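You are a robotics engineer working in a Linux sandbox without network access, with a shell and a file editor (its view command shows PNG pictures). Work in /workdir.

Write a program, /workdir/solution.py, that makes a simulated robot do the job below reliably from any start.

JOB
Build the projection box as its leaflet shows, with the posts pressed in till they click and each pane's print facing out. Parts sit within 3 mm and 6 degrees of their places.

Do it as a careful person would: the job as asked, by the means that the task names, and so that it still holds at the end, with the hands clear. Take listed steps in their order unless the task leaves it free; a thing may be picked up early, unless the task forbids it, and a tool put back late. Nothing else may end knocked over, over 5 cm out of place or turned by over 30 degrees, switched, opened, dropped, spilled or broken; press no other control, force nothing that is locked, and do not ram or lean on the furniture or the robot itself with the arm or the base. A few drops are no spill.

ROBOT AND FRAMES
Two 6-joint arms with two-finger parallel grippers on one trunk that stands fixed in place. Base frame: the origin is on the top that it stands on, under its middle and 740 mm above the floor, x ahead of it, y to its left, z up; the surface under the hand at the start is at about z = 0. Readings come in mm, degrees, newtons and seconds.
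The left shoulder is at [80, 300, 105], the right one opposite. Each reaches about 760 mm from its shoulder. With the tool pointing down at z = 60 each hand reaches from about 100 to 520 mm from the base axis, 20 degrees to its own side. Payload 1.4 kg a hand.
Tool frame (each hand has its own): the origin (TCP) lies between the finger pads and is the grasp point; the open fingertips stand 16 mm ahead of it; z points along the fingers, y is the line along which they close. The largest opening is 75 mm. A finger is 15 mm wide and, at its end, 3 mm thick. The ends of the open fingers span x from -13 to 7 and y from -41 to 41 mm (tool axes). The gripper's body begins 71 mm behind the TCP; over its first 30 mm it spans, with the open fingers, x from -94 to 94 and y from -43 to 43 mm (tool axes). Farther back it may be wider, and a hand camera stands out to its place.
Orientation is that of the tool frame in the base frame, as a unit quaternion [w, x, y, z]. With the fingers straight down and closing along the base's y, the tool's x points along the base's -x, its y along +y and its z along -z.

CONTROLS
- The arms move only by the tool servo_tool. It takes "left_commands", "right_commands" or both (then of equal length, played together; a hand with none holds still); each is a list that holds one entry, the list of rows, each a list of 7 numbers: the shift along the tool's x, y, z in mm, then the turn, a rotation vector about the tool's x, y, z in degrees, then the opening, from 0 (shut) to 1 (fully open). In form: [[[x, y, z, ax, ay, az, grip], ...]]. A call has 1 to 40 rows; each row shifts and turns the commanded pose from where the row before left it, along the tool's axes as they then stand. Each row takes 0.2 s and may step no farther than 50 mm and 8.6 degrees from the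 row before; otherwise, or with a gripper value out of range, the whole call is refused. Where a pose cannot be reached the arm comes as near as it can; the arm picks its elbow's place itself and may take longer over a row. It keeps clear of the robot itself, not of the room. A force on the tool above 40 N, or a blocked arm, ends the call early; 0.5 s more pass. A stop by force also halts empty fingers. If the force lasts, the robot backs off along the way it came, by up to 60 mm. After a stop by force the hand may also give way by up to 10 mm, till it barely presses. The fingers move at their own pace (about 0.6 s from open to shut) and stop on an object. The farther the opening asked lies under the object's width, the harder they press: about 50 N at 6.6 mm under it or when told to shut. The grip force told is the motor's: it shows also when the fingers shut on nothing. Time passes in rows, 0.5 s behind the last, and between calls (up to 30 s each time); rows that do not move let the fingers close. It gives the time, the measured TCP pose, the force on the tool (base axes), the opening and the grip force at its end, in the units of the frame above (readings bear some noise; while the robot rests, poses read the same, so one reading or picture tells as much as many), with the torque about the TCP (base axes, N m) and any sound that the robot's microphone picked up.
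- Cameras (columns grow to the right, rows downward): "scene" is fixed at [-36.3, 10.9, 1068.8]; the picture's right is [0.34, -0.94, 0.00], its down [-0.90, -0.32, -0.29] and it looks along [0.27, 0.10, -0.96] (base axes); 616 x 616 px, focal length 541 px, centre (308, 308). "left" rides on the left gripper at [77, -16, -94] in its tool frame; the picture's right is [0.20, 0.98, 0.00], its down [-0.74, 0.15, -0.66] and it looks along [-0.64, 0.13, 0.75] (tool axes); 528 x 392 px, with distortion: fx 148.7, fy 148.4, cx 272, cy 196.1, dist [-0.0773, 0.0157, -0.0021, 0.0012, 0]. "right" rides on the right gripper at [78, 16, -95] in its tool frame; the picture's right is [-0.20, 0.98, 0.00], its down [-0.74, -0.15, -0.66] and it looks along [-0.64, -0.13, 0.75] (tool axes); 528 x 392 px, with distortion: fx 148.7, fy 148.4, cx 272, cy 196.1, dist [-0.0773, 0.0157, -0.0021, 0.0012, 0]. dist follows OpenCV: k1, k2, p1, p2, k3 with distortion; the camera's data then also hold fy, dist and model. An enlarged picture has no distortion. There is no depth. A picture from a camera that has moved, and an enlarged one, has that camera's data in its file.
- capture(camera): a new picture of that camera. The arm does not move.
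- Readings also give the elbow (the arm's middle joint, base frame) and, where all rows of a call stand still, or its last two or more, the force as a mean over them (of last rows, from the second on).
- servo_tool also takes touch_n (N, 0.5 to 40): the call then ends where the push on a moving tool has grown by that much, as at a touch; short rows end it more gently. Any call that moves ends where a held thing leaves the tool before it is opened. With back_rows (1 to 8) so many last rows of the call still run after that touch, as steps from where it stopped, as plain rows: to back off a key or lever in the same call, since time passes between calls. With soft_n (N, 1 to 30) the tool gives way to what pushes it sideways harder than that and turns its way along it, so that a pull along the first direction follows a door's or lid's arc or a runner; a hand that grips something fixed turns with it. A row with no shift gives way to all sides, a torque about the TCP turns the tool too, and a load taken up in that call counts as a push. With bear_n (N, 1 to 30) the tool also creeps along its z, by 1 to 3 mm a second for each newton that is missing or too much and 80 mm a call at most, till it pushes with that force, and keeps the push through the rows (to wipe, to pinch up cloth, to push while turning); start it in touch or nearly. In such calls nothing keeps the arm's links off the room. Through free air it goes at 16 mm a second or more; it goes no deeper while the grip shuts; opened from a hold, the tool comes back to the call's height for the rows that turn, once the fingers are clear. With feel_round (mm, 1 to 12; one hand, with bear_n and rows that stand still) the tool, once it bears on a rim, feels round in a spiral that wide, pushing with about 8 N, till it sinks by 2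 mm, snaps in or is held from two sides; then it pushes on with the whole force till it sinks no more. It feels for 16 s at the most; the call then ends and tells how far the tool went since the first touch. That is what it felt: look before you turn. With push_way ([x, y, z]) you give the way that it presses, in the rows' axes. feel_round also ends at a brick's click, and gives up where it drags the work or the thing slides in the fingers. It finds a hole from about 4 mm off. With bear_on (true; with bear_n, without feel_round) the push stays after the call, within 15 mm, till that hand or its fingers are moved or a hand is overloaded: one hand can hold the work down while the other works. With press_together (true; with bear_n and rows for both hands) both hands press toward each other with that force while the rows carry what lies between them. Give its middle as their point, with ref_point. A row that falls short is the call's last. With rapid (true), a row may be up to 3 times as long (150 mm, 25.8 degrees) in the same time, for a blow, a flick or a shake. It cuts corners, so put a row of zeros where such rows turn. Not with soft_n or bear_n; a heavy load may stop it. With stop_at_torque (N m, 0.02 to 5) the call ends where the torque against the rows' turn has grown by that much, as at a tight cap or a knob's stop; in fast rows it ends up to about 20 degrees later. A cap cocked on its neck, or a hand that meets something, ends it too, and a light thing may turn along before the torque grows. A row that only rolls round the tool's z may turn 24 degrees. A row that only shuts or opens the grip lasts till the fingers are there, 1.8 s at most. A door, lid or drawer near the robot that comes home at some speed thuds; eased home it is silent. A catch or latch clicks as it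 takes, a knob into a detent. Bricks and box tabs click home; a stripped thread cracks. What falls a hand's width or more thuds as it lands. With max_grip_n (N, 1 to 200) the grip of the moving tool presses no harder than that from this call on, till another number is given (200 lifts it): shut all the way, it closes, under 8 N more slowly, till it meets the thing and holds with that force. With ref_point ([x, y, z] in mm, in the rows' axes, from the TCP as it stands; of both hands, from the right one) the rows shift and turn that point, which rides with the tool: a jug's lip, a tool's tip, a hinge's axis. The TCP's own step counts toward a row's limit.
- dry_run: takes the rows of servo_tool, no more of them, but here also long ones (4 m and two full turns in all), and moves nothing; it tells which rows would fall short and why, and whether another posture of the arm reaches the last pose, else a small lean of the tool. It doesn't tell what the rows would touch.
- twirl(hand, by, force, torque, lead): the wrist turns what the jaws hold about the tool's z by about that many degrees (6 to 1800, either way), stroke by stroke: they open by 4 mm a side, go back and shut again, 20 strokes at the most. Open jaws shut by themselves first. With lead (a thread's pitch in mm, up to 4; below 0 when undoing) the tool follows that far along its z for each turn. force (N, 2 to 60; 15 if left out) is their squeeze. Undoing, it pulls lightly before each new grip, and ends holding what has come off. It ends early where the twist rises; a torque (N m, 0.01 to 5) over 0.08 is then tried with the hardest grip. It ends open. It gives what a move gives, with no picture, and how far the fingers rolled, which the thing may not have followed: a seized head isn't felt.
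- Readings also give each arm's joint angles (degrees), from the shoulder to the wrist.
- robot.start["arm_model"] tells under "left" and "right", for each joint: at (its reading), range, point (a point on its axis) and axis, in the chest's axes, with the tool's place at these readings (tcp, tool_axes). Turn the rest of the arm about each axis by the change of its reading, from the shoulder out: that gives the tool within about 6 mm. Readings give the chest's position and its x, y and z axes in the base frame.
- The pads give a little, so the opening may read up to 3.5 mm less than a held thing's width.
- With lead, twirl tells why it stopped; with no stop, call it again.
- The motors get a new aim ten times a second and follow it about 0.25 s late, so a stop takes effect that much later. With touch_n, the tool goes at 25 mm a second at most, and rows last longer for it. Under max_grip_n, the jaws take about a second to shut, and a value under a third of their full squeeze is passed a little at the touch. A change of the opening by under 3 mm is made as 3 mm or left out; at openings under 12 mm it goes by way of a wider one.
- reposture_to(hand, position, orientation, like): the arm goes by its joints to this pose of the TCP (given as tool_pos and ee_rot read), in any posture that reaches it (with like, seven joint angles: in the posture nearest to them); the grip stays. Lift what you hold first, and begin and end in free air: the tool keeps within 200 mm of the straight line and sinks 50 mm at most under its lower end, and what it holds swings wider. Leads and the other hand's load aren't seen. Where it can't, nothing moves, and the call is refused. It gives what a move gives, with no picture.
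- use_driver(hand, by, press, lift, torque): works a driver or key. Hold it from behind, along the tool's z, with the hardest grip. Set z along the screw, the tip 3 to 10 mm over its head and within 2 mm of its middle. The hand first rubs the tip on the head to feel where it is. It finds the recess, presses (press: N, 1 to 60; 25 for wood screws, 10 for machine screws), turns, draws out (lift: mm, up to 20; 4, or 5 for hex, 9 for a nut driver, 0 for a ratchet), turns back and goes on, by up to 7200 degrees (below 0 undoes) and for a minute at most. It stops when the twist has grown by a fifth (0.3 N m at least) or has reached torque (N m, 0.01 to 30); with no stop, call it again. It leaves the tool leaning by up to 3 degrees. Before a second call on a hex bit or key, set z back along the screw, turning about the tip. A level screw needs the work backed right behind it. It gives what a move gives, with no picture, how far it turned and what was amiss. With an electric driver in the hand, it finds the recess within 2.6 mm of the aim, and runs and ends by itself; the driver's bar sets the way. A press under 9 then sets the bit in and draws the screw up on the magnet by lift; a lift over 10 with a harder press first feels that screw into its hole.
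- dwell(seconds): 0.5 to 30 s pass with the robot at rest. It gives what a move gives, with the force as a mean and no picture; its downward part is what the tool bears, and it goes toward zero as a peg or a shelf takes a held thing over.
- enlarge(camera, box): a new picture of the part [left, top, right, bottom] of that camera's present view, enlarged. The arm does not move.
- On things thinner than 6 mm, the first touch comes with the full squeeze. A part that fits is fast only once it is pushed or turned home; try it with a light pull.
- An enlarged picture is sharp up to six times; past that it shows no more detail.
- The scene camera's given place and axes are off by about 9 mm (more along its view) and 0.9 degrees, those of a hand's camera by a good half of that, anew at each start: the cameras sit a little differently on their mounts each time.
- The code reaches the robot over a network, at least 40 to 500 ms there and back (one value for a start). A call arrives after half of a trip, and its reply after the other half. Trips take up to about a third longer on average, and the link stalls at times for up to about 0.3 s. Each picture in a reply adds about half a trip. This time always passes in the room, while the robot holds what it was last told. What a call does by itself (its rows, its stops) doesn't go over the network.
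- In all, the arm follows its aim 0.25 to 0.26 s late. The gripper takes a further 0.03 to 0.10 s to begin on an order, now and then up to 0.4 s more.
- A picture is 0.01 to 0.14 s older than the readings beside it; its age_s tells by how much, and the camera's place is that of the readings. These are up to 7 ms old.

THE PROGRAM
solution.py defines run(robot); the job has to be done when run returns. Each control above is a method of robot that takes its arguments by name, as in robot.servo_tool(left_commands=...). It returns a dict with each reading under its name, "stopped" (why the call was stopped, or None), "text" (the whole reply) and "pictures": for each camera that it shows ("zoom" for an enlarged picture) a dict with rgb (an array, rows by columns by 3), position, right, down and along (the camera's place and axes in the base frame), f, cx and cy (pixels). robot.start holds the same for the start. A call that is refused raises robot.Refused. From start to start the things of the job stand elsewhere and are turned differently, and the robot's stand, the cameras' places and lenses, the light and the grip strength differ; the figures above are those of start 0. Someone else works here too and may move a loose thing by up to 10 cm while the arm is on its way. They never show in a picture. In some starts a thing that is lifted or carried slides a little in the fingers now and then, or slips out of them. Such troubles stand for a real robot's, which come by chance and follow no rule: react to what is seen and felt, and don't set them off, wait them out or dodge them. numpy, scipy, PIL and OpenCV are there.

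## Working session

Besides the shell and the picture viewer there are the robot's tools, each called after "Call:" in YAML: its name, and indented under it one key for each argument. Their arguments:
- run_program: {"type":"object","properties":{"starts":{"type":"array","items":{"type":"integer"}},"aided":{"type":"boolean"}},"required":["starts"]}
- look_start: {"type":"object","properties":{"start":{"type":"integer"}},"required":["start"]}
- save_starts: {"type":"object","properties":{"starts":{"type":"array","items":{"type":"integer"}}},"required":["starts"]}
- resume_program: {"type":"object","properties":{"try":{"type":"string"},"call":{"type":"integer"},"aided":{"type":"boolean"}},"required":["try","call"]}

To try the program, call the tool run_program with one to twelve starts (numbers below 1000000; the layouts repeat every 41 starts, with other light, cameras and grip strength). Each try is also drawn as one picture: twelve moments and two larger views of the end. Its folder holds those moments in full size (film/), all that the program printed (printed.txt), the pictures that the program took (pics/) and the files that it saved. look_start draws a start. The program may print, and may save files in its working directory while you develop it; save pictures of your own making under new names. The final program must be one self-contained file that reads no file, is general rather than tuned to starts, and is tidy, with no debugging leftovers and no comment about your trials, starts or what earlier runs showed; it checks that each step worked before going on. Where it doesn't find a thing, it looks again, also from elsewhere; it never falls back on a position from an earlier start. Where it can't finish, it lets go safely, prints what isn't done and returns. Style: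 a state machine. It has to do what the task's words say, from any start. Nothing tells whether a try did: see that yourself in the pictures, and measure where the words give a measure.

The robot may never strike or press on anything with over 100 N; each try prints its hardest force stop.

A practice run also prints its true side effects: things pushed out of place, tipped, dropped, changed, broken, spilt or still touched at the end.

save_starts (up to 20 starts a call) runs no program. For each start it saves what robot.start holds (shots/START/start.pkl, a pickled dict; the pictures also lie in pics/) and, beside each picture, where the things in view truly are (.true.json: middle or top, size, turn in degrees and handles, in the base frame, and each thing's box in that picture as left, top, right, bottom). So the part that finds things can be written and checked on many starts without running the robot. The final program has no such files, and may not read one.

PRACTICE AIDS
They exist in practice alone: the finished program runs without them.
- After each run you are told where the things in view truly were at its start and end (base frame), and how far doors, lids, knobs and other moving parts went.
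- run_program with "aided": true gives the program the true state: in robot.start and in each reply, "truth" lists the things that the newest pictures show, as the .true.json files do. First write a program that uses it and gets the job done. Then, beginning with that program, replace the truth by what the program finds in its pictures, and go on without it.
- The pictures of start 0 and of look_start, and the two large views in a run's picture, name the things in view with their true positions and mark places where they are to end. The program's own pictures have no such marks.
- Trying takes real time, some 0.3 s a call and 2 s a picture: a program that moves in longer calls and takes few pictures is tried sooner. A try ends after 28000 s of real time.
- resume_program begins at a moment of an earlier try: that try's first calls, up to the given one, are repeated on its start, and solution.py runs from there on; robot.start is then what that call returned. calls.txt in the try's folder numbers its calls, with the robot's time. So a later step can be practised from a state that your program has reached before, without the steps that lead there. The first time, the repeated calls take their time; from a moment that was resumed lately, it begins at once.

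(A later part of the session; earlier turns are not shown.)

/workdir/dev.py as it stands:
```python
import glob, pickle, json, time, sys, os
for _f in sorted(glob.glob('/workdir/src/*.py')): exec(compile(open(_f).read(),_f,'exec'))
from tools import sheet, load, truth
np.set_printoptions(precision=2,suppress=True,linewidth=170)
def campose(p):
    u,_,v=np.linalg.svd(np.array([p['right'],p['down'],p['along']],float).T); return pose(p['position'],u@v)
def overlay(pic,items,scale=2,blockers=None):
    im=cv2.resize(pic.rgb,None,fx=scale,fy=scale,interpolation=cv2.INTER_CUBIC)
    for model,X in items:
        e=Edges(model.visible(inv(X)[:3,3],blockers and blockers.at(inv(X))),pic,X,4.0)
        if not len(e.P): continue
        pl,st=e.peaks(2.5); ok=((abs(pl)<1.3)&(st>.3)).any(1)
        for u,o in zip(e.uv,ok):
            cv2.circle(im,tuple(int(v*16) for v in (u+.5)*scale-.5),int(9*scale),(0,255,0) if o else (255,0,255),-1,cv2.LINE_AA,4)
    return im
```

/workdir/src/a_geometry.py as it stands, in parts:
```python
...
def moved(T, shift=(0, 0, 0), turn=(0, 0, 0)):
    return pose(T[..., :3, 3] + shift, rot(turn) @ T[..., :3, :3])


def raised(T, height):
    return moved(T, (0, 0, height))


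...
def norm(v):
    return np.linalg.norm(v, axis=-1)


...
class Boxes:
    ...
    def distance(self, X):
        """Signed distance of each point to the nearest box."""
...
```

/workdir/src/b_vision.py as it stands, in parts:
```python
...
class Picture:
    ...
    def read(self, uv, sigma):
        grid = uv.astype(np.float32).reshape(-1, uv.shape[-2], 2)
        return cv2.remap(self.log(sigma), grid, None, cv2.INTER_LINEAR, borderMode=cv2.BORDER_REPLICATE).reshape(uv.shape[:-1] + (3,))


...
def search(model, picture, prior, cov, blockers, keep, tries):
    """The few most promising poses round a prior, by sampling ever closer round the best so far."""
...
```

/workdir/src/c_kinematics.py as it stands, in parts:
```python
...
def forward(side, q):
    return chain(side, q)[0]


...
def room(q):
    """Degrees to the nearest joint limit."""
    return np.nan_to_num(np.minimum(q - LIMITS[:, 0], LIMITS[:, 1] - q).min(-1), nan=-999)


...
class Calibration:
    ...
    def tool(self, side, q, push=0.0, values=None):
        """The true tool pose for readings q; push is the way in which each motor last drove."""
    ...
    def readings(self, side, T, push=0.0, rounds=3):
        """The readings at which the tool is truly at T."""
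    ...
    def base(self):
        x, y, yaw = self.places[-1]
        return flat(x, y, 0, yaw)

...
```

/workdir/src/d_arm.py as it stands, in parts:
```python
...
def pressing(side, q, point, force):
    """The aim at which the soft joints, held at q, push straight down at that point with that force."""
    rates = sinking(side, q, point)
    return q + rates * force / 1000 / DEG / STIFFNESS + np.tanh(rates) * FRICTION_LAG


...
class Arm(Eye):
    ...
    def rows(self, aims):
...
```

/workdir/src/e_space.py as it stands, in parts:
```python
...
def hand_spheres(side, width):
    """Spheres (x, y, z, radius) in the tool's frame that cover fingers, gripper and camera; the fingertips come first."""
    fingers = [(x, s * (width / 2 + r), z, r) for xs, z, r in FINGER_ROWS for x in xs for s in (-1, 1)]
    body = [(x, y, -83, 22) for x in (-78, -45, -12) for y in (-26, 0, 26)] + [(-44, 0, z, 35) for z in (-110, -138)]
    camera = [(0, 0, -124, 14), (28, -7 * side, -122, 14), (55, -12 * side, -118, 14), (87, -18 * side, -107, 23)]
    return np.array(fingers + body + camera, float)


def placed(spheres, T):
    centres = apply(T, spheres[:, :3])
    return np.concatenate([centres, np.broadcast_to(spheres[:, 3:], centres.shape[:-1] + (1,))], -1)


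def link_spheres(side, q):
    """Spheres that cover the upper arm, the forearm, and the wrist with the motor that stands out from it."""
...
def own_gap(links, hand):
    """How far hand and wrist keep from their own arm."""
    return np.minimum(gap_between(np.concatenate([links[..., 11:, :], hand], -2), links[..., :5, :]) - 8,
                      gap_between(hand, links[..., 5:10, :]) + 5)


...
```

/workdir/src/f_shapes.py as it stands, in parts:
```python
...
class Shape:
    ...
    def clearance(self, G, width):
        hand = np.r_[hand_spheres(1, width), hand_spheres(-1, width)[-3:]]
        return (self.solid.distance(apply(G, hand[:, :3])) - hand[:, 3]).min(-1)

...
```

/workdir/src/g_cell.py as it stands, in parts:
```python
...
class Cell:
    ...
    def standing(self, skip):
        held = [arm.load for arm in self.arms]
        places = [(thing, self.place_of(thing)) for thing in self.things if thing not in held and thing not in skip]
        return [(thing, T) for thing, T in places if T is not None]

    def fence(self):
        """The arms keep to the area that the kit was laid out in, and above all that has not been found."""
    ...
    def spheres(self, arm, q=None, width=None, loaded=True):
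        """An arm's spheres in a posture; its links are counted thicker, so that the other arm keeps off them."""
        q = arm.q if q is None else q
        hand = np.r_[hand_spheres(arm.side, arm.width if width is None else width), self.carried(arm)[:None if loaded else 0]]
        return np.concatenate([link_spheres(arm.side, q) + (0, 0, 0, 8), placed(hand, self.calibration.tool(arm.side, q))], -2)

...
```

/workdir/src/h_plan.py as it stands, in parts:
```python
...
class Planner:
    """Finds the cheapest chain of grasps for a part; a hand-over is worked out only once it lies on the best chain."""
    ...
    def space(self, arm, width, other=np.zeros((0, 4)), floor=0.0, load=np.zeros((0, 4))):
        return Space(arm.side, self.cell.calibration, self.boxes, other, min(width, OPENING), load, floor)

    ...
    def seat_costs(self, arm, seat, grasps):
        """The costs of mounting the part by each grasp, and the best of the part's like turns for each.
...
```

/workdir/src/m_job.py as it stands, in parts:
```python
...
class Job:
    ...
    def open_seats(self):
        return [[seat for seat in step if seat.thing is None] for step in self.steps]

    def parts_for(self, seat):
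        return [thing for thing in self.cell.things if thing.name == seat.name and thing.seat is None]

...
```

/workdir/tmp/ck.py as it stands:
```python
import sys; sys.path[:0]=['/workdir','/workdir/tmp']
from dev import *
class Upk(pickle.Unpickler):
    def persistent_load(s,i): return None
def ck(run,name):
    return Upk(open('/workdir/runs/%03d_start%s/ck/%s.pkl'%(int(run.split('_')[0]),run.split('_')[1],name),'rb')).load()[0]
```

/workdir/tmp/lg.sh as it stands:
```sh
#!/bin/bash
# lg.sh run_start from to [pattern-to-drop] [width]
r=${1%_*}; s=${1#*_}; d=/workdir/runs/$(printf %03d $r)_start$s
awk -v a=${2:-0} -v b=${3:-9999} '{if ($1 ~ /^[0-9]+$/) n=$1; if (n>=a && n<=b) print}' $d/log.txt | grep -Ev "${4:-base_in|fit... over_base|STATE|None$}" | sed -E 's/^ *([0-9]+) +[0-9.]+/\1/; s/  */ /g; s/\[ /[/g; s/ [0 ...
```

```bash
cd /workdir; tmp/lg.sh 41_9 195 290 "base_in|fit... over_base|nudge|None$|landing|over_base|gauge|align |press (left|right)|STATE (align|insert|press)" 170 | head -50; echo; tmp/lg.sh 41_33 215 9999 "base_in|fit... over_base|nudge|landing|over_base|gauge|align |press (left|right)|STATE|fingers|sight true" 200 | head -70
```

```text
206 peck True gaps [1.2 0.3 13.1] rot [0.4 -3.7 -0.1] F [-0. 0. -0.] w 26.4
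207 lower gaps [0.9 -0.5 1. ] rot [0. -0.1 0. ] F [2. 1. 2.] w 26.4
209 press True gaps [1. 0.3 0.8] rot [0.1 0. -0.1] F [1. 1. 2.] w 26.4
209 STATE release (real 978 s)
210 fingers right 42.0 42.4 [1. 1. 1.]
212 SHIFT orange round boss [130. -369. 22.] -101 tilt 0
215 inspect True gaps [1.7 1.3 29.2] rot [0. -0.4 -0.4] F [1. 0. -0.] w 42.4
215 STATE choose (real 994 s)
215 plan post ([('r', 63, 20)], 2.0)
215 plan post ([('r', 63, 20)], 1.5)
215 plan post ([('r', 63, 20)], 1.4)
215 STATE locate (real 998 s)
220 fit117 sight r post share 0.84 n 354 moved [-2.2 0.5 -1.6 -0.1 -0.1 -0.2] d 281
220 sight true error (-3 -1 -1, 0 0)
222 fit118 spot r post share 0.89 n 417 moved [5.1 0.6 -0.7 0.2 0.1 -66.9] d 280
222 fit119 spot r post share 0.89 n 416 moved [0. 0. 0. -0. -0. 0.] d 280
222 spot right post 0.89 (7 0 0, 1 0)
222 plan post ([('r', 63, 20)], 1.4)
222 STATE pick (real 1019 s)
225 fit120 sight r post share 0.87 n 239 moved [1. 1.8 2. -0.2 -0. -0.6] d 232
225 sight true error (-2 0 0, 0 0)
230 fingers right 0.0 19.4 [1. -0. 1.]
232 fit121 in_hand r post share 0.76 n 424 moved [-1. -1.2 -1.4 -0. 0.7 -1. ] d 174
232 STATE carry (real 1040 s)
232 plan post ([('r', 63, 20)], 1.2)
232 STATE present (real 1040 s)
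236 fit122 in_hand r post share 0.84 n 244 moved [0.5 0.5 0.9 -0.7 -0.1 0.4] d 173
236 arrive True gaps [1.6 0.9 59.1] rot [-0.1 0.3 0.3] F [-1. -0. 0.] w 19.4
240 hover gaps [0.7 0.2 21.6] rot [-0. -0.1 -0.2] F [0. 0. -1.] w 19.2
260 hover gaps [1.6 -0.2 21.4] rot [-0.2 -0.3 -0.1] F [-1. -0. 0.] w 19.2
275 peck True gaps [0.3 1. 6.5] rot [1.2 -2.5 -0.1] F [-1. -2. -1.] w 19.2
276 lower gaps [-0. 0.2 1.7] rot [-0.2 0.1 -0.1] F [2. -0. 3.] w 19.2
278 text ['heard: snap']
279 press True gaps [-0.2 1.3 0.1] rot [0. 0. -0.4] F [-2. -1. 3.] w 19.2
279 STATE release (real 1215 s)
280 fingers right 34.0 34.2 [-0. 0. 0.]
281 STATE choose (real 1220 s)
281 PRINT Setback in the state 'choose': no way to bring the post to its place
281 TROUBLE make_plan:60 < choose:103 < step:30 Trouble
281 STATE recover (real 1222 s)
283 fingers left 60.4 60.4 [-0. -0. -0.]
284 fingers right 48.2 48.2 [0. -0. 0.]
284 STATE search (real 1227 s)
284 STATE choose (real 1227 s)
284 PRINT Setback in the state 'choose': no way to bring the post to its place
284 TROUBLE make_plan:60 < choose:103 < step:30 Trouble
284 STATE recover (real 1228 s)
285 STATE search (real 1231 s)
285 STATE choose (real 1231 s)
285 PRINT Setback in the state 'choose': no way to bring the post to its place

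219 fit123 sight r post share 0.91 n 415 moved [-0.7 0. -1.1 -0. 0.2 0.4] d 273
219 plan post ([('r', 67, 29), ('l', 154, 120), ('r', 198, 75), ('l', 70, 39)], 12.4)
222 fit124 sight r post share 0.80 n 321 moved [-2.5 -1.8 0.3 -1.2 0.3 -0.1] d 235
231 fit125 in_hand r post share 0.78 n 440 moved [-0.6 0.9 -0.7 0.4 0. 0.1] d 174
231 plan post ([('r', 67, 29), ('l', 154, 120), ('r', 198, 75), ('l', 70, 39)], 12.5)
235 fit126 in_hand r post share 0.84 n 489 moved [0.1 1.1 -0.1 0.7 -0.1 0. ] d 174
238 fit127 sight l post share 0.66 n 365 moved [2.3 -0.2 -1.4 0.2 -0.4 0.1] d 128
249 fit128 in_hand l post share 0.85 n 394 moved [-0.8 0.1 1.2 -0.3 0.1 -0.3] d 78
249 plan post ([('l', 154, 120), ('r', 198, 75), ('l', 70, 39)], 7.8)
253 fit129 in_hand l post share 0.90 n 386 moved [0. 0.1 0. 0. 0.1 0. ] d 78
256 fit130 sight r post share 0.78 n 464 moved [-2.2 2.2 -0.4 -0.2 1.2 1.6] d 181
267 fit131 in_hand r post share 0.83 n 494 moved [2.5 1.2 -0.3 0.2 -1.4 1.2] d 142
267 plan post ([('r', 198, 75), ('l', 70, 39)], 3.1)
271 fit132 in_hand r post share 0.83 n 493 moved [-0.1 -0.4 0.3 -0. -0.4 -2.1] d 141
274 fit133 sight l post share 0.76 n 438 moved [-2.1 -2.7 -2.3 -0.1 -0.4 0.7] d 225
282 fit134 in_hand l post share 0.83 n 496 moved [1.8 0.1 2.5 -0.3 2.1 -0.9] d 158
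282 plan post ([('l', 70, 39), ('r', 209, 120), ('l', 36, 39)], 6.4)
285 fit135 in_hand l post share 0.90 n 343 moved [-0.1 0.1 -0.1 0.2 -0.6 0.5] d 159
288 fit136 sight r post share 0.81 n 240 moved [-1.2 6.4 0. -0.7 -0.7 0.1] d 166
295 fit137 in_hand r post share 0.87 n 422 moved [-0.2 -4.2 0.4 1.6 0.6 -0.5] d 134
295 plan post ([('r', 209, 120), ('l', 36, 39)], 3.1)
299 fit138 in_hand r post share 0.89 n 438 moved [0.3 -1.5 -0.5 -0.1 -0.1 -0. ] d 136
303 fit139 sight l post share 0.85 n 260 moved [-2.6 -2.8 0.6 -0.8 -1.7 -0.3] d 214
313 fit140 in_hand l post share 0.87 n 341 moved [0.5 -0.8 -0. -0.2 -0.4 0.4] d 161
313 plan post ([('l', 36, 39)], 0.5)
316 text ['left hand out of reach, approached as far as the arm can: row 28 (row 28: the arm would meet the other arm; short by 5.0 mm and 1.0 degrees)']
317 PRINT Setback in the state 'present': a pose was not reached
317 TROUBLE drive:130 < follow:156 < swing:172 < go:142 < travel:154 < arrive:39 < new:48 < present:144 < step:30 Trouble
320 text ['right hand out of reach, approached as far as the arm can: row 1 (row 1: the arm would meet the other arm; short by 11.0 mm and 1.0 degrees)']
321 PRINT Setback in the state 'recover': a pose was not reached
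321 TROUBLE drive:130 < follow:156 < glide:180 < withdraw:120 < check_hands:200 < recover:207 < step:30 Trouble
323 text ['right hand out of reach, approached as far as the arm can: row 1 (row 1: the arm would meet the other arm; short by 13.0 mm and 1.0 degrees)']
324 PRINT Setback in the state 'recover': a pose was not reached
324 TROUBLE drive:130 < follow:156 < glide:180 < withdraw:120 < check_hands:200 < recover:207 < step:30 Trouble
326 text ['right hand out of reach, approached as far as the arm can: row 1 (row 1: the arm would meet the other arm; short by 12.0 mm and 1.0 degrees)']
327 PRINT Setback in the state 'recover': a pose was not reached
327 TROUBLE drive:130 < follow:156 < glide:180 < withdraw:120 < check_hands:200 < recover:207 < step:30 Trouble
329 text ['right hand out of reach, approached as far as the arm can: row 1 (row 1: the arm would meet the other arm; short by 11.0 mm and 1.0 degrees)']
330 PRINT Setback in the state 'recover': a pose was not reached
330 TROUBLE drive:130 < follow:156 < glide:180 < withdraw:120 < check_hands:200 < recover:207 < step:30 Trouble
```

```bash
cd /workdir; ls runs/041_start33/ck | sort -n | tail -8 | tr '\n' ' '; sed -n 310,322p runs/041_start33/calls.txt | cut -c1-200; cat > tmp/t1.py <<'E'
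from ck import *
for name in sys.argv[2:]:
    job=ck(sys.argv[1],name); cell=job.cell; L,R=cell.arms
    print(name,'q',L.q.round(),R.q.round(),L.tool[:3,3].round(),R.tool[:3,3].round())
    a,b=cell.spheres(L),cell.spheres(R)
    d=norm(a[:,None,:3]-b[None,:,:3])-a[:,None,3]-b[None,:,3]
    for k in np.argsort(d.ravel())[:4]:
        i,j=np.unravel_index(k,d.shape); print('  ',i,j,d[i,j].round(),a[i].round(),b[j].round())
    print('  clear',[cell.space(x).clearance(x.q) for x in cell.arms],'base',cell.calibration.places[-1])
E
cd tmp; python t1.py 41_33 313_present 317_recover 330_recover 2>&1 | tail -20
```

```text
295_carry.pkl 295_pass_on.pkl 313_carry.pkl 313_present.pkl 317_recover.pkl 321_recover.pkl 324_recover.pkl 327_recover.pkl 310 705.8 s servo_tool
311 707.5 s servo_tool
312 710.9 s servo_tool
313 711.1 s enlarge
314 720.3 s servo_tool
315 721.1 s reposture_to
316 727.4 s servo_tool
317 728.3 s reposture_to
318 730.5 s dwell
319 732.1 s servo_tool
320 733.0 s servo_tool
321 733.8 s reposture_to
322 736.0 s dwell
313_present q [-12.  -7. 105.  47.  38. 101.] [ 45.  19. 124. -73.  86.  76.] [409. 217. 276.] [393. 113. 247.]
   100 17 27.0 [423. 131. 285.   1.] [399. 114. 273.   4.]
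   107 17 28.0 [427. 132. 276.   1.] [399. 114. 273.   4.]
   100 19 29.0 [423. 131. 285.   1.] [395. 118. 271.   4.]
   107 19 30.0 [427. 132. 276.   1.] [395. 118. 271.   4.]
  clear [np.float64(26.550060272216797), np.float64(26.550060272216797)] base [ 267.98 -176.63  106.45]
317_recover q [71. 54. 20. 65. 88.  3.] [ -3. -35.  95.  60.  90.   0.] [ 236. -241.  164.] [ 286. -308.  330.]
   15 47 2.0 [ 237. -212.  365.   46.] [ 246. -275.  364.   16.]
   15 56 6.0 [ 237. -212.  365.   46.] [ 221. -283.  383.   22.]
   15 45 8.0 [ 237. -212.  365.   46.] [ 258. -276.  384.   16.]
   15 53 17.0 [ 237. -212.  365.   46.] [ 238. -283.  411.   22.]
  clear [np.float64(9.91253662109375), np.float64(1.91253662109375)] base [ 267.98 -176.63  106.45]
Traceback (most recent call last):
  File "/workdir/tmp/t1.py", line 3, in <module>
    job=ck(sys.argv[1],name); cell=job.cell; L,R=cell.arms
  File "/workdir/tmp/ck.py", line 6, in ck
    return Upk(open('/workdir/runs/%03d_start%s/ck/%s.pkl'%(int(run.split('_')[0]),run.split('_')[1],name),'rb')).load()[0]
               ~~~~^^^^^^^^^^^^^^^^^^^^^^^^^^^^^^^^^^^^^^^^^^^^^^^^^^^^^^^^^^^^^^^^^^^^^^^^^^^^^^^^^^^^^^^^^^^^^
FileNotFoundError: [Errno 2] No such file or directory: '/workdir/runs/041_start33/ck/330_recover.pkl'
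```

View /workdir/runs/041_start33/film.png

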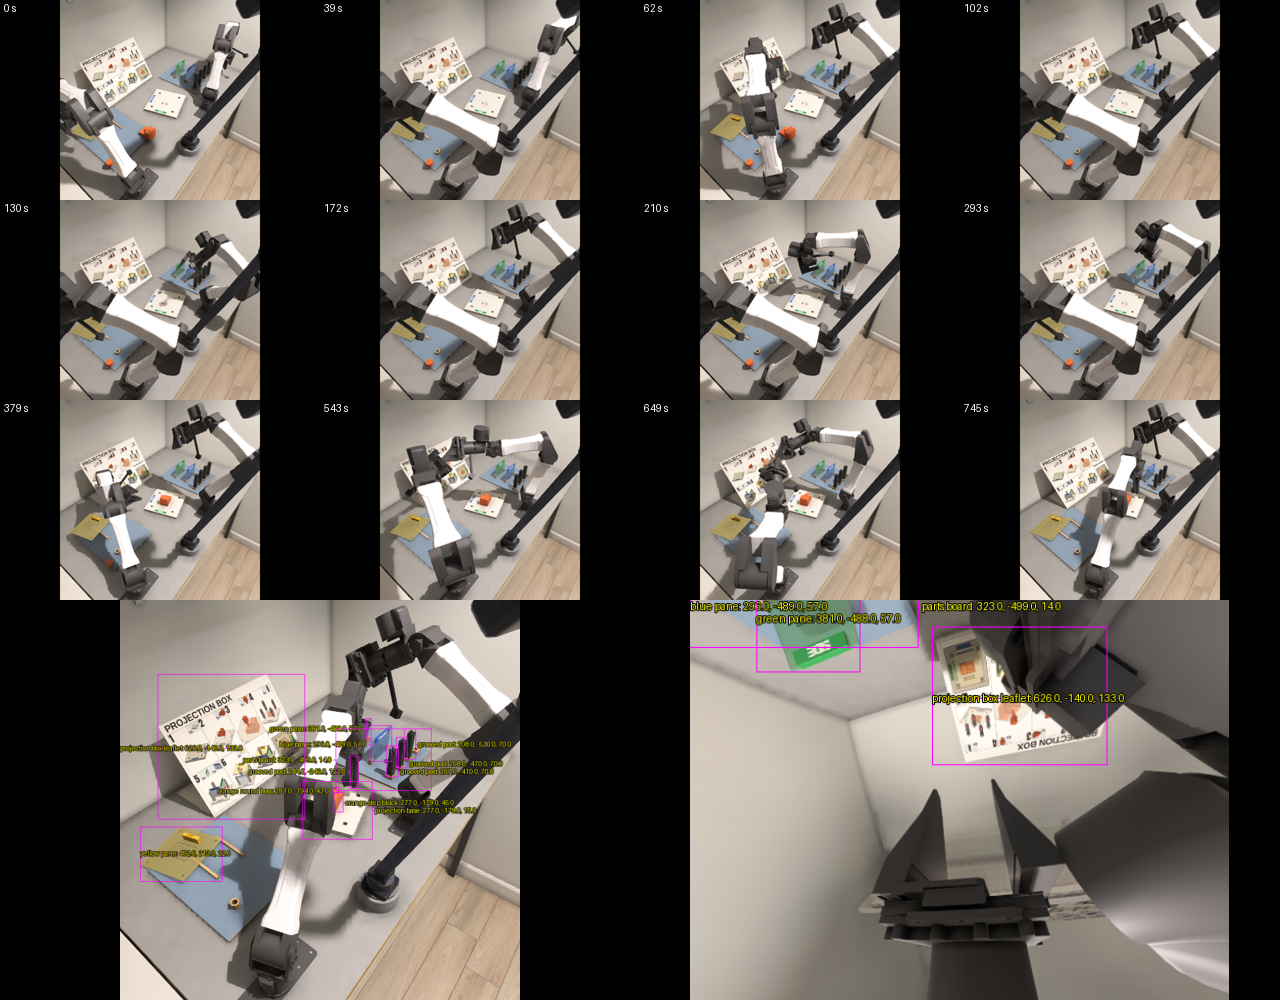

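```bash
cd /workdir; cat > tmp/t2.py <<'E'
from ck import *
job=ck(sys.argv[1],sys.argv[2]); cell=job.cell; print(cell.calibration.places[-1], [cell.calibration.values[s][:6].round(1) for s in (1,-1)])
for seat in next(filter(None,job.open_seats())):
    th=job.parts_for(seat)[0]; print(seat.name,(cell.calibration.base()@seat.T)[:3,3].round())
    for d in (0,1,2):
        P=Planner(cell,th,d)
        print('   d',d,[(a.name[0],int(np.isfinite(c).sum()),round(float(c.min()),1)) for a in cell.arms for c in [P.seat_costs(a,seat,th.shape.grasps)[0]]])
    for arm in cell.arms:
        shape=th.shape; grasps=shape.grasps; rows=[]
        for turn in shape.turns:
            T=cell.calibration.base()@seat.T@turn
            tools=[raised(T,h)@grasps for h in (0,seat.depth/2,seat.depth+RISE)]; tools+=[moved(tools[0],shape.rises[:,None]*EZ)]
            q=arm.readings(np.stack(tools,1)); r=room(q).min(1)
            for k in np.flatnonzero(r>0):
                sp=P.space(arm,shape.widths[k]+RELEASE); g=sp.clearance(q[k]).min()
                aim=pressing(arm.side,q[k,0],inv(grasps[k])[:3,3],seat.forces[-1]); hand=placed(hand_spheres(arm.side,20),forward(arm.side,aim))
                own=own_gap(link_spheres(arm.side,aim),hand); st=(cell.stand.distance(hand[:,:3])-hand[:,3]).min()+15
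                rows.append((min(r[k]-5,g-1.5,room(aim)-1,own-7,st-7),k,int(np.arccos(-grasps[k][2,2])/DEG),r[k],g,room(aim),own,st,*q[k,0]))
        rows.sort(reverse=True)
        for r in rows[:6:2]: print('     ',arm.name[0],np.round(r).astype(int))
E
cd tmp; python t2.py 41_9 281_choose; cd ..; tmp/lg.sh 41_31 300 9999 "base_in|fit... over_base|nudge|landing|over_base|gauge|align |press (left|right)|STATE|fingers|sight|in_hand" 200 | head -20
```

```text
[ 255.17 -206.45 -157.86] [array([-0.7,  0.2, -0.2,  2.3,  1.7, -3. ]), array([ 0.8,  0. ,  0.1, -1.3, -0.3, -4.6])]
post [ 291. -122.   18.]
   d 0 [('l', 32, 0.4), ('r', 44, 0.3)]
   d 1 [('l', 32, 0.4), ('r', 52, 0.3)]
   d 2 [('l', 32, 0.4), ('r', 56, 0.2)]
      l [ 48  75  50  67  54  49 104  75  60  12 108   7  81  -2]
      l [ 48  32  50  67  54  49 104  75  60  12 108   7  81  -2]
      l [ 37  71  39  51  58  38  97 106  60  18  94  25  82  -3]
      r [ 18  63  20  23  25  27  59 112  37  -5 113  53  95  20]
      r [ 18  45  20  23  25  27  59 112  37  -5 113  53  95  20]
      r [  7  59   9  12  47  25  87 143  36   4 104  63  92  19]
post [ 340. -242.   18.]
   d 0 [('l', 20, 0.6), ('r', 24, 0.3)]
   d 1 [('l', 20, 0.6), ('r', 40, 0.3)]
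   d 2 [('l', 20, 0.6), ('r', 48, 0.2)]
      l [ 34  74  50  48  54  35  95 134  62  41  64  21  83  -1]
      l [ 34  33  50  48  54  35  95 134  62  41  64  21  83  -1]
      l [ 28 157  45  33  31  34  95 136  62  47  60  25  83  -1]
      r [ 18  63  20  23  55  28  30 107  10  -6 115  53  86  -6]
      r [ 18  45  20  23  55  28  30 107  10  -6 115  53  86  -6]
      r [  7  59   9  12  54  26  62 138  11   3 105  63  88  -6]
post [ 219. -291.   18.]
   d 0 [('l', 0, inf), ('r', 0, inf)]
   d 1 [('l', 0, inf), ('r', 0, inf)]
   d 2 [('l', 0, inf), ('r', 8, 2.0)]
      l [-14 213  45  47 -12  40  99  45  77  47  67  19  94   9]
      l [-14 171  44  47 -12  40  99  45  77  47  67  19  94   9]
      l [-16  75  50  46 -15  34  95  43  77  42  63  22  94   9]
      r [ -4  59   9   1  39  14  29  75  -2 -25 127  75  99  71]
      r [ -4  49   9   1  39  14  29  75  -2 -25 127  75  99  71]
      r [ -4  63  20   1  25  11  18  64   8 -27 129  75 110  81]
300 plan post ([('l', 40, 29)], 0.4)
304 arrive True gaps [-3.4 -7.8 60.1] rot [-1.4 0.2 1.2] F [-1. 1. 0.] w 19.2
304 PRINT Setback in the state 'present': no place to look from
304 TROUBLE viewpoint:198 < call_helper:75 < present:146 < step:30 Trouble
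```

```bash
cd /workdir; cat > tmp/t3.py <<'E'
from ck import *
job=ck(sys.argv[1],sys.argv[2]); cell=job.cell
seat=next(filter(None,job.open_seats()))[int(sys.argv[3])]
th=job.parts_for(seat)[0]; print(seat.name,(cell.calibration.base()@seat.T)[:3,3].round())
for t,T in cell.standing(()): print(t.name,T[:3,3].round(),end='; ')
print()
arm=cell.arms[0]; shape=th.shape; grasps=shape.grasps; seen=set()
for turn in shape.turns[:1]:
    T=cell.calibration.base()@seat.T@turn
    for k,G in enumerate(grasps):
      for flip in (0,):
        q=arm.readings(T@G)
        if not room(q)>3: continue
        raw=hand_spheres(arm.side,34); hand=placed(raw,T@G); L=link_spheres(arm.side,q)[3:]; s=np.r_[hand,L]; out=[]
        for name,b in [(t.name,t.shape.solid.at(U)) for t,U in cell.standing(())]+[('stand',cell.stand),('fence',cell.fence())]:
            d=b.distance(s[:,:3])-s[:,3]
            if d.min()<8: out.append('%s %d %s'%(name,d.min(),raw[d.argmin()] if d.argmin()<len(raw) else 'L%d'%(d.argmin()-len(raw)+3)))
        print(k,int(np.arccos(-G[2,2])/DEG),'z',G[2,3].round(),'rise',shape.rises[k],'room',room(q).round(),q.round(),out)
E
cd tmp; python t3.py 41_9 281_choose 2 | cut -c1-220 | head -50
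```

```text
post [ 219. -291.   18.]
leaflet [ 478. -186.   -1.]; base [ 255. -206.    0.]; block [ 255. -206.   18.]; boss [ 270. -200.   40.]; top [374. 158.  10.]; blue pane [ 246. -529.    8.]; green pane [ 331. -521.    8.]; post [ 150. -457.   20.]; p
13 100 z 82.0 rise 50.0 room 11.0 [ 78.  43. 110. -77.  98.   2.] ['base -18 [  87.  -18. -107.   23.]', 'block 3 [-12.  26. -83.  22.]', 'post -29 [ -44.    0. -110.   35.]']
17 89 z 82.0 rise 50.0 room 29.0 [ 78.  37. 108. -59.  98.   4.] ['base -28 [  87.  -18. -107.   23.]', 'post -20 [   0.    0. -124.   14.]']
21 80 z 83.0 rise 50.0 room 49.0 [ 78.  33. 103. -39.  97.   5.] ['base -7 [  87.  -18. -107.   23.]', 'post -16 [  28.   -7. -122.   14.]']
25 70 z 83.0 rise 55.0 room 68.0 [ 78.  33.  94. -20.  96.   7.] ['post -15 [  28.   -7. -122.   14.]']
29 59 z 84.0 rise 55.0 room 79.0 [77. 35. 81.  1. 95.  8.] ['post -14 [  87.  -18. -107.   23.]']
33 50 z 85.0 rise 55.0 room 61.0 [77. 42. 63. 22. 94.  9.] ['post -14 [  87.  -18. -107.   23.]']
37 39 z 85.0 rise 55.0 room 28.0 [76. 57. 30. 50. 93.  9.] ['post -9 [  87.  -18. -107.   23.]']
133 90 z 47.0 rise 80.0 room 23.0 [ 78.  43. 109. -65.  98.   4.] ['base -22 [  55.  -12. -118.   14.]', 'block -16 [-12.  26. -83.  22.]', 'post -34 [ -44.    0. -138.   35.]']
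141 75 z 48.0 rise 80.0 room 52.0 [ 78.  37. 101. -36.  97.   6.] ['base -31 [  87.  -18. -107.   23.]', 'block 0 [ -8.  33. -52.  16.]', 'post -20 [ -44.    0. -138.   35.]']
149 60 z 49.0 rise 80.0 room 80.0 [77. 38. 85. -6. 95.  8.] ['base 4 [  87.  -18. -107.   23.]', 'post -16 [  28.   -7. -122.   14.]']
157 45 z 50.0 rise 80.0 room 57.0 [77. 47. 59. 26. 93.  9.] ['post -14 [  87.  -18. -107.   23.]']
189 90 z 12.0 rise 80.0 room 18.0 [ 78.  48. 109. -70.  98.   4.] ['base -16 [  28.   -7. -122.   14.]', 'block -19 [-32.  33. -52.  16.]', 'post -34 [ -44.    0. -138.   35.]']
197 75 z 13.0 rise 80.0 room 46.0 [ 78.  41. 103. -42.  97.   6.] ['base -22 [  55.  -12. -118.   14.]', 'block -20 [ -8.  33. -52.  16.]', 'post -40 [ -44.    0. -138.   35.]']
205 60 z 14.0 rise 80.0 room 76.0 [ 77.  41.  89. -12.  95.   8.] ['base -30 [  87.  -18. -107.   23.]', 'block -20 [ -8.  33. -52.  16.]', 'post -16 [  28.   -7. -122.   14.]']
213 45 z 21.0 rise 80.0 room 65.0 [77. 47. 67. 19. 94.  9.] ['base 6 [  3. -21.  12.   4.]', 'block -6 [ -8.  33. -52.  16.]', 'post -12 [  87.  -18. -107.   23.]']
```

```bash
cd /workdir; D="base_in|fit... over_base|nudge|landing|over_base|STATE|sight true"; tmp/lg.sh 40_14 345 362 "$D" 170; echo; tmp/lg.sh 41_22 376 395 "$D" 170; echo; tmp/lg.sh 41_17 120 140 "$D" 170; echo;  tmp/lg.sh 41_22 175 215 "$D|fit... spot" 170 | head -30
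```

```text
348 fingers left 0.0 19.4 [1. -2. 2.]
349 text ['stops so far: 1, the hardest at 40 N', 'stopped in row 10 (left hand): the force on the tool passed its limit at 40 N (the readings are from after the stop); t
350 PRINT Setback in the state 'pick': stopped in row 10 (left hand): the force on the tool passed its limit at 40 N (the readings are from after the stop); the commanded
350 TROUBLE drive:130 < follow:156 < glide:180 < pick:121 < step:30 Trouble
352 text ['stops so far: 1, the hardest at 40 N']
352 fingers right 48.3 48.3 [-0. -0. -0.]
353 fit136 in_hand l post share 0.69 n 430 moved [0.4 1.3 -4.2 -0. -0.2 -2.9] d 181
354 fit137 in_hand l post share 0.86 n 371 moved [-0.1 4.9 -35.6 2.5 0.4 -3. ] d 203
354 plan post ([('l', 67, 29)], 1.9)
355 text ['stops so far: 1, the hardest at 40 N']
357 fit138 in_hand l post share 0.91 n 321 moved [0.1 -1.8 2.7 -1.3 -0.2 -1. ] d 202
357 arrive True gaps [-1.2 0.7 59.1] rot [-0.8 0.1 -1.2] F [0. 0. -1.] w 4.5
358 text ['stops so far: 1, the hardest at 40 N']
360 text ['stops so far: 1, the hardest at 40 N']
361 hover gaps [1.6 2.5 19.9] rot [0.3 -0.4 -0.2] F [-1. 0. -1.] w 4.5

376 fit173 sight r post share 0.85 n 336 moved [0.5 1.3 1.4 -0.7 0. -0.2] d 250
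380 fingers right 0.0 19.3 [-1. -2. 2.]
382 fit174 in_hand r post share 0.69 n 371 moved [-0.1 -1.8 -1.1 -0.4 0.3 0.3] d 191
383 fit175 in_hand r post share 0.86 n 269 moved [0. -0.5 -34.2 -0. 0.1 -0.7] d 218
383 plan post ([('r', 63, 20)], 0.3)
386 fit176 in_hand r post share 0.89 n 224 moved [-1.8 4.9 0.6 2.2 1.1 0.1] d 215
386 arrive True gaps [2.8 -13.6 52.8] rot [-4.1 -1. -0.1] F [1. -1. 0.] w 4.3
390 hover gaps [-0.7 -2.8 20.7] rot [-0.7 0. -0.1] F [-0. -0. 0.] w 4.3
394 gauge gaps [-1.3 -2.2 19.8] rot [-1.5 0.4 -1.5] F [-0. -0. 0.] w 4.3

125 fingers right 0.0 31.4 [0. -1. 0.]
127 fit075 in_hand r block share 0.49 n 374 moved [0.7 -4.6 -7.8 3.3 0.3 0.3] d 160
128 fit076 in_hand r block share 1.00 n 240 moved [0.5 1. -25.4 0.5 -0.1 0.5] d 178
128 plan block ([('r', 60, 0)], 0.3)
131 fit077 in_hand r block share 0.99 n 171 moved [-0.1 0.1 0. 0.1 0.2 0. ] d 178
131 arrive True gaps [-0.8 3.5 54.8] rot [0.6 -0.7 0.5] F [-0. 0. -1.] w 31.1
135 hover gaps [1.8 1.4 20.3] rot [0.2 -0.7 -0.2] F [0. 1. -1.] w 31.1
139 gauge gaps [1.5 -0.3 22.2] rot [0.1 -1.2 0.1] F [0. 1. -1.] w 31.1

178 fit110 sight r boss share 0.98 n 123 moved [-7.5 11.3 4.6 2.2 0.6 -0.7] d 223
178 fit111 sight r boss share 0.62 n 153 moved [0.4 -0.7 1. -1.3 -0.8 0.1] d 209
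178 plan boss ([('r', 26, 29)], 1.5)
181 SHIFT orange round boss [70. -7. -6.] 67 tilt 90
181 fit112 sight r boss share 0.04 n 165 moved [-4.9 -2.5 -5.7 0.1 -0.1 -0. ] d 181
181 fit113 sight r boss share 0.02 n 202 moved [-0.4 -0.3 0. -0. 0. 0. ] d 168
181 PRINT Setback in the state 'pick': the boss is not where it was
181 TROUBLE sight:215 < new:48 < approach:61 < pick:118 < step:30 Lost
183 fingers right 68.4 68.4 [-0. -0. -0.]
185 spot scene boss 0.90 (1 -15 -5, 0 0)
185 plan boss None
185 plan boss ([('l', 6, 59), ('r', 303, 150), ('l', 12, 45)], 9.2)
190 fit116 sight l boss share 0.95 n 131 moved [-8.2 -17.9 10.4 0.6 0. 1.6] d 218
190 fit117 sight l boss share 0.48 n 171 moved [0.5 0.1 0.6 0.6 -2.3 0.1] d 206
190 plan boss None
190 plan boss ([('l', 6, 59), ('r', 303, 150), ('l', 12, 45)], 9.2)
193 fit118 sight l boss share 0.82 n 154 moved [0.5 1.1 0.1 -0.7 0.1 -0.6] d 182
193 fit119 sight l boss share 0.60 n 223 moved [0. 0.2 0.8 0.8 -0.5 -0.2] d 164
198 fingers left 0.0 26.8 [-1. -1. 1.]
200 fit120 in_hand l boss share 0.90 n 125 moved [1.3 0. 1.8 0.4 -0.5 -0. ] d 140
200 plan boss ([('l', 6, 59), ('r', 303, 150), ('l', 12, 45)], 8.4)
203 fit121 in_hand l boss share 0.93 n 120 moved [0. 0.1 -0. 0.1 -0. 0. ] d 140
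206 fit122 sight r boss share 0.88 n 164 moved [-0.5 1.3 -1.1 0. -0.2 0. ] d 173
215 fingers right 0.0 10.6 [0. 0. 1.]
```

```bash
cd /workdir; python - <<'E'
import glob,re,numpy as np
for f in sorted(glob.glob('/workdir/runs/0[34]*/log.txt')):
    out=[]; L=open(f).read().split('\n'); state=''; part=''
    for i,l in enumerate(L):
        w=l.split()
        if len(w)>3 and w[2]=='STATE': state=w[3]
        if len(w)>3 and w[2]=='plan': part=w[3]
        m=re.search(r'^\s*(\d+).*SHIFT ([\w ]+?) \[(.*?)\] (\S+) tilt (\S+)',l)
        if m and state not in ('release','choose','finish'):
            v=np.array(m.group(3).split(),float)
            if np.linalg.norm(v)<130: out.append('%s %s(%s): %s %s %s t%s'%(m.group(1),state,part,m.group(2)[-11:],v.astype(int),m.group(4),m.group(5)))
    if out: print(f.split('/')[-2],out[:4])
E
```

```text
041_start17 ['322 present(post): blue pane [4 0 0] 0 t4']
041_start22 ['181 pick(boss):  round boss [70 -7 -6] 67 t90']
```

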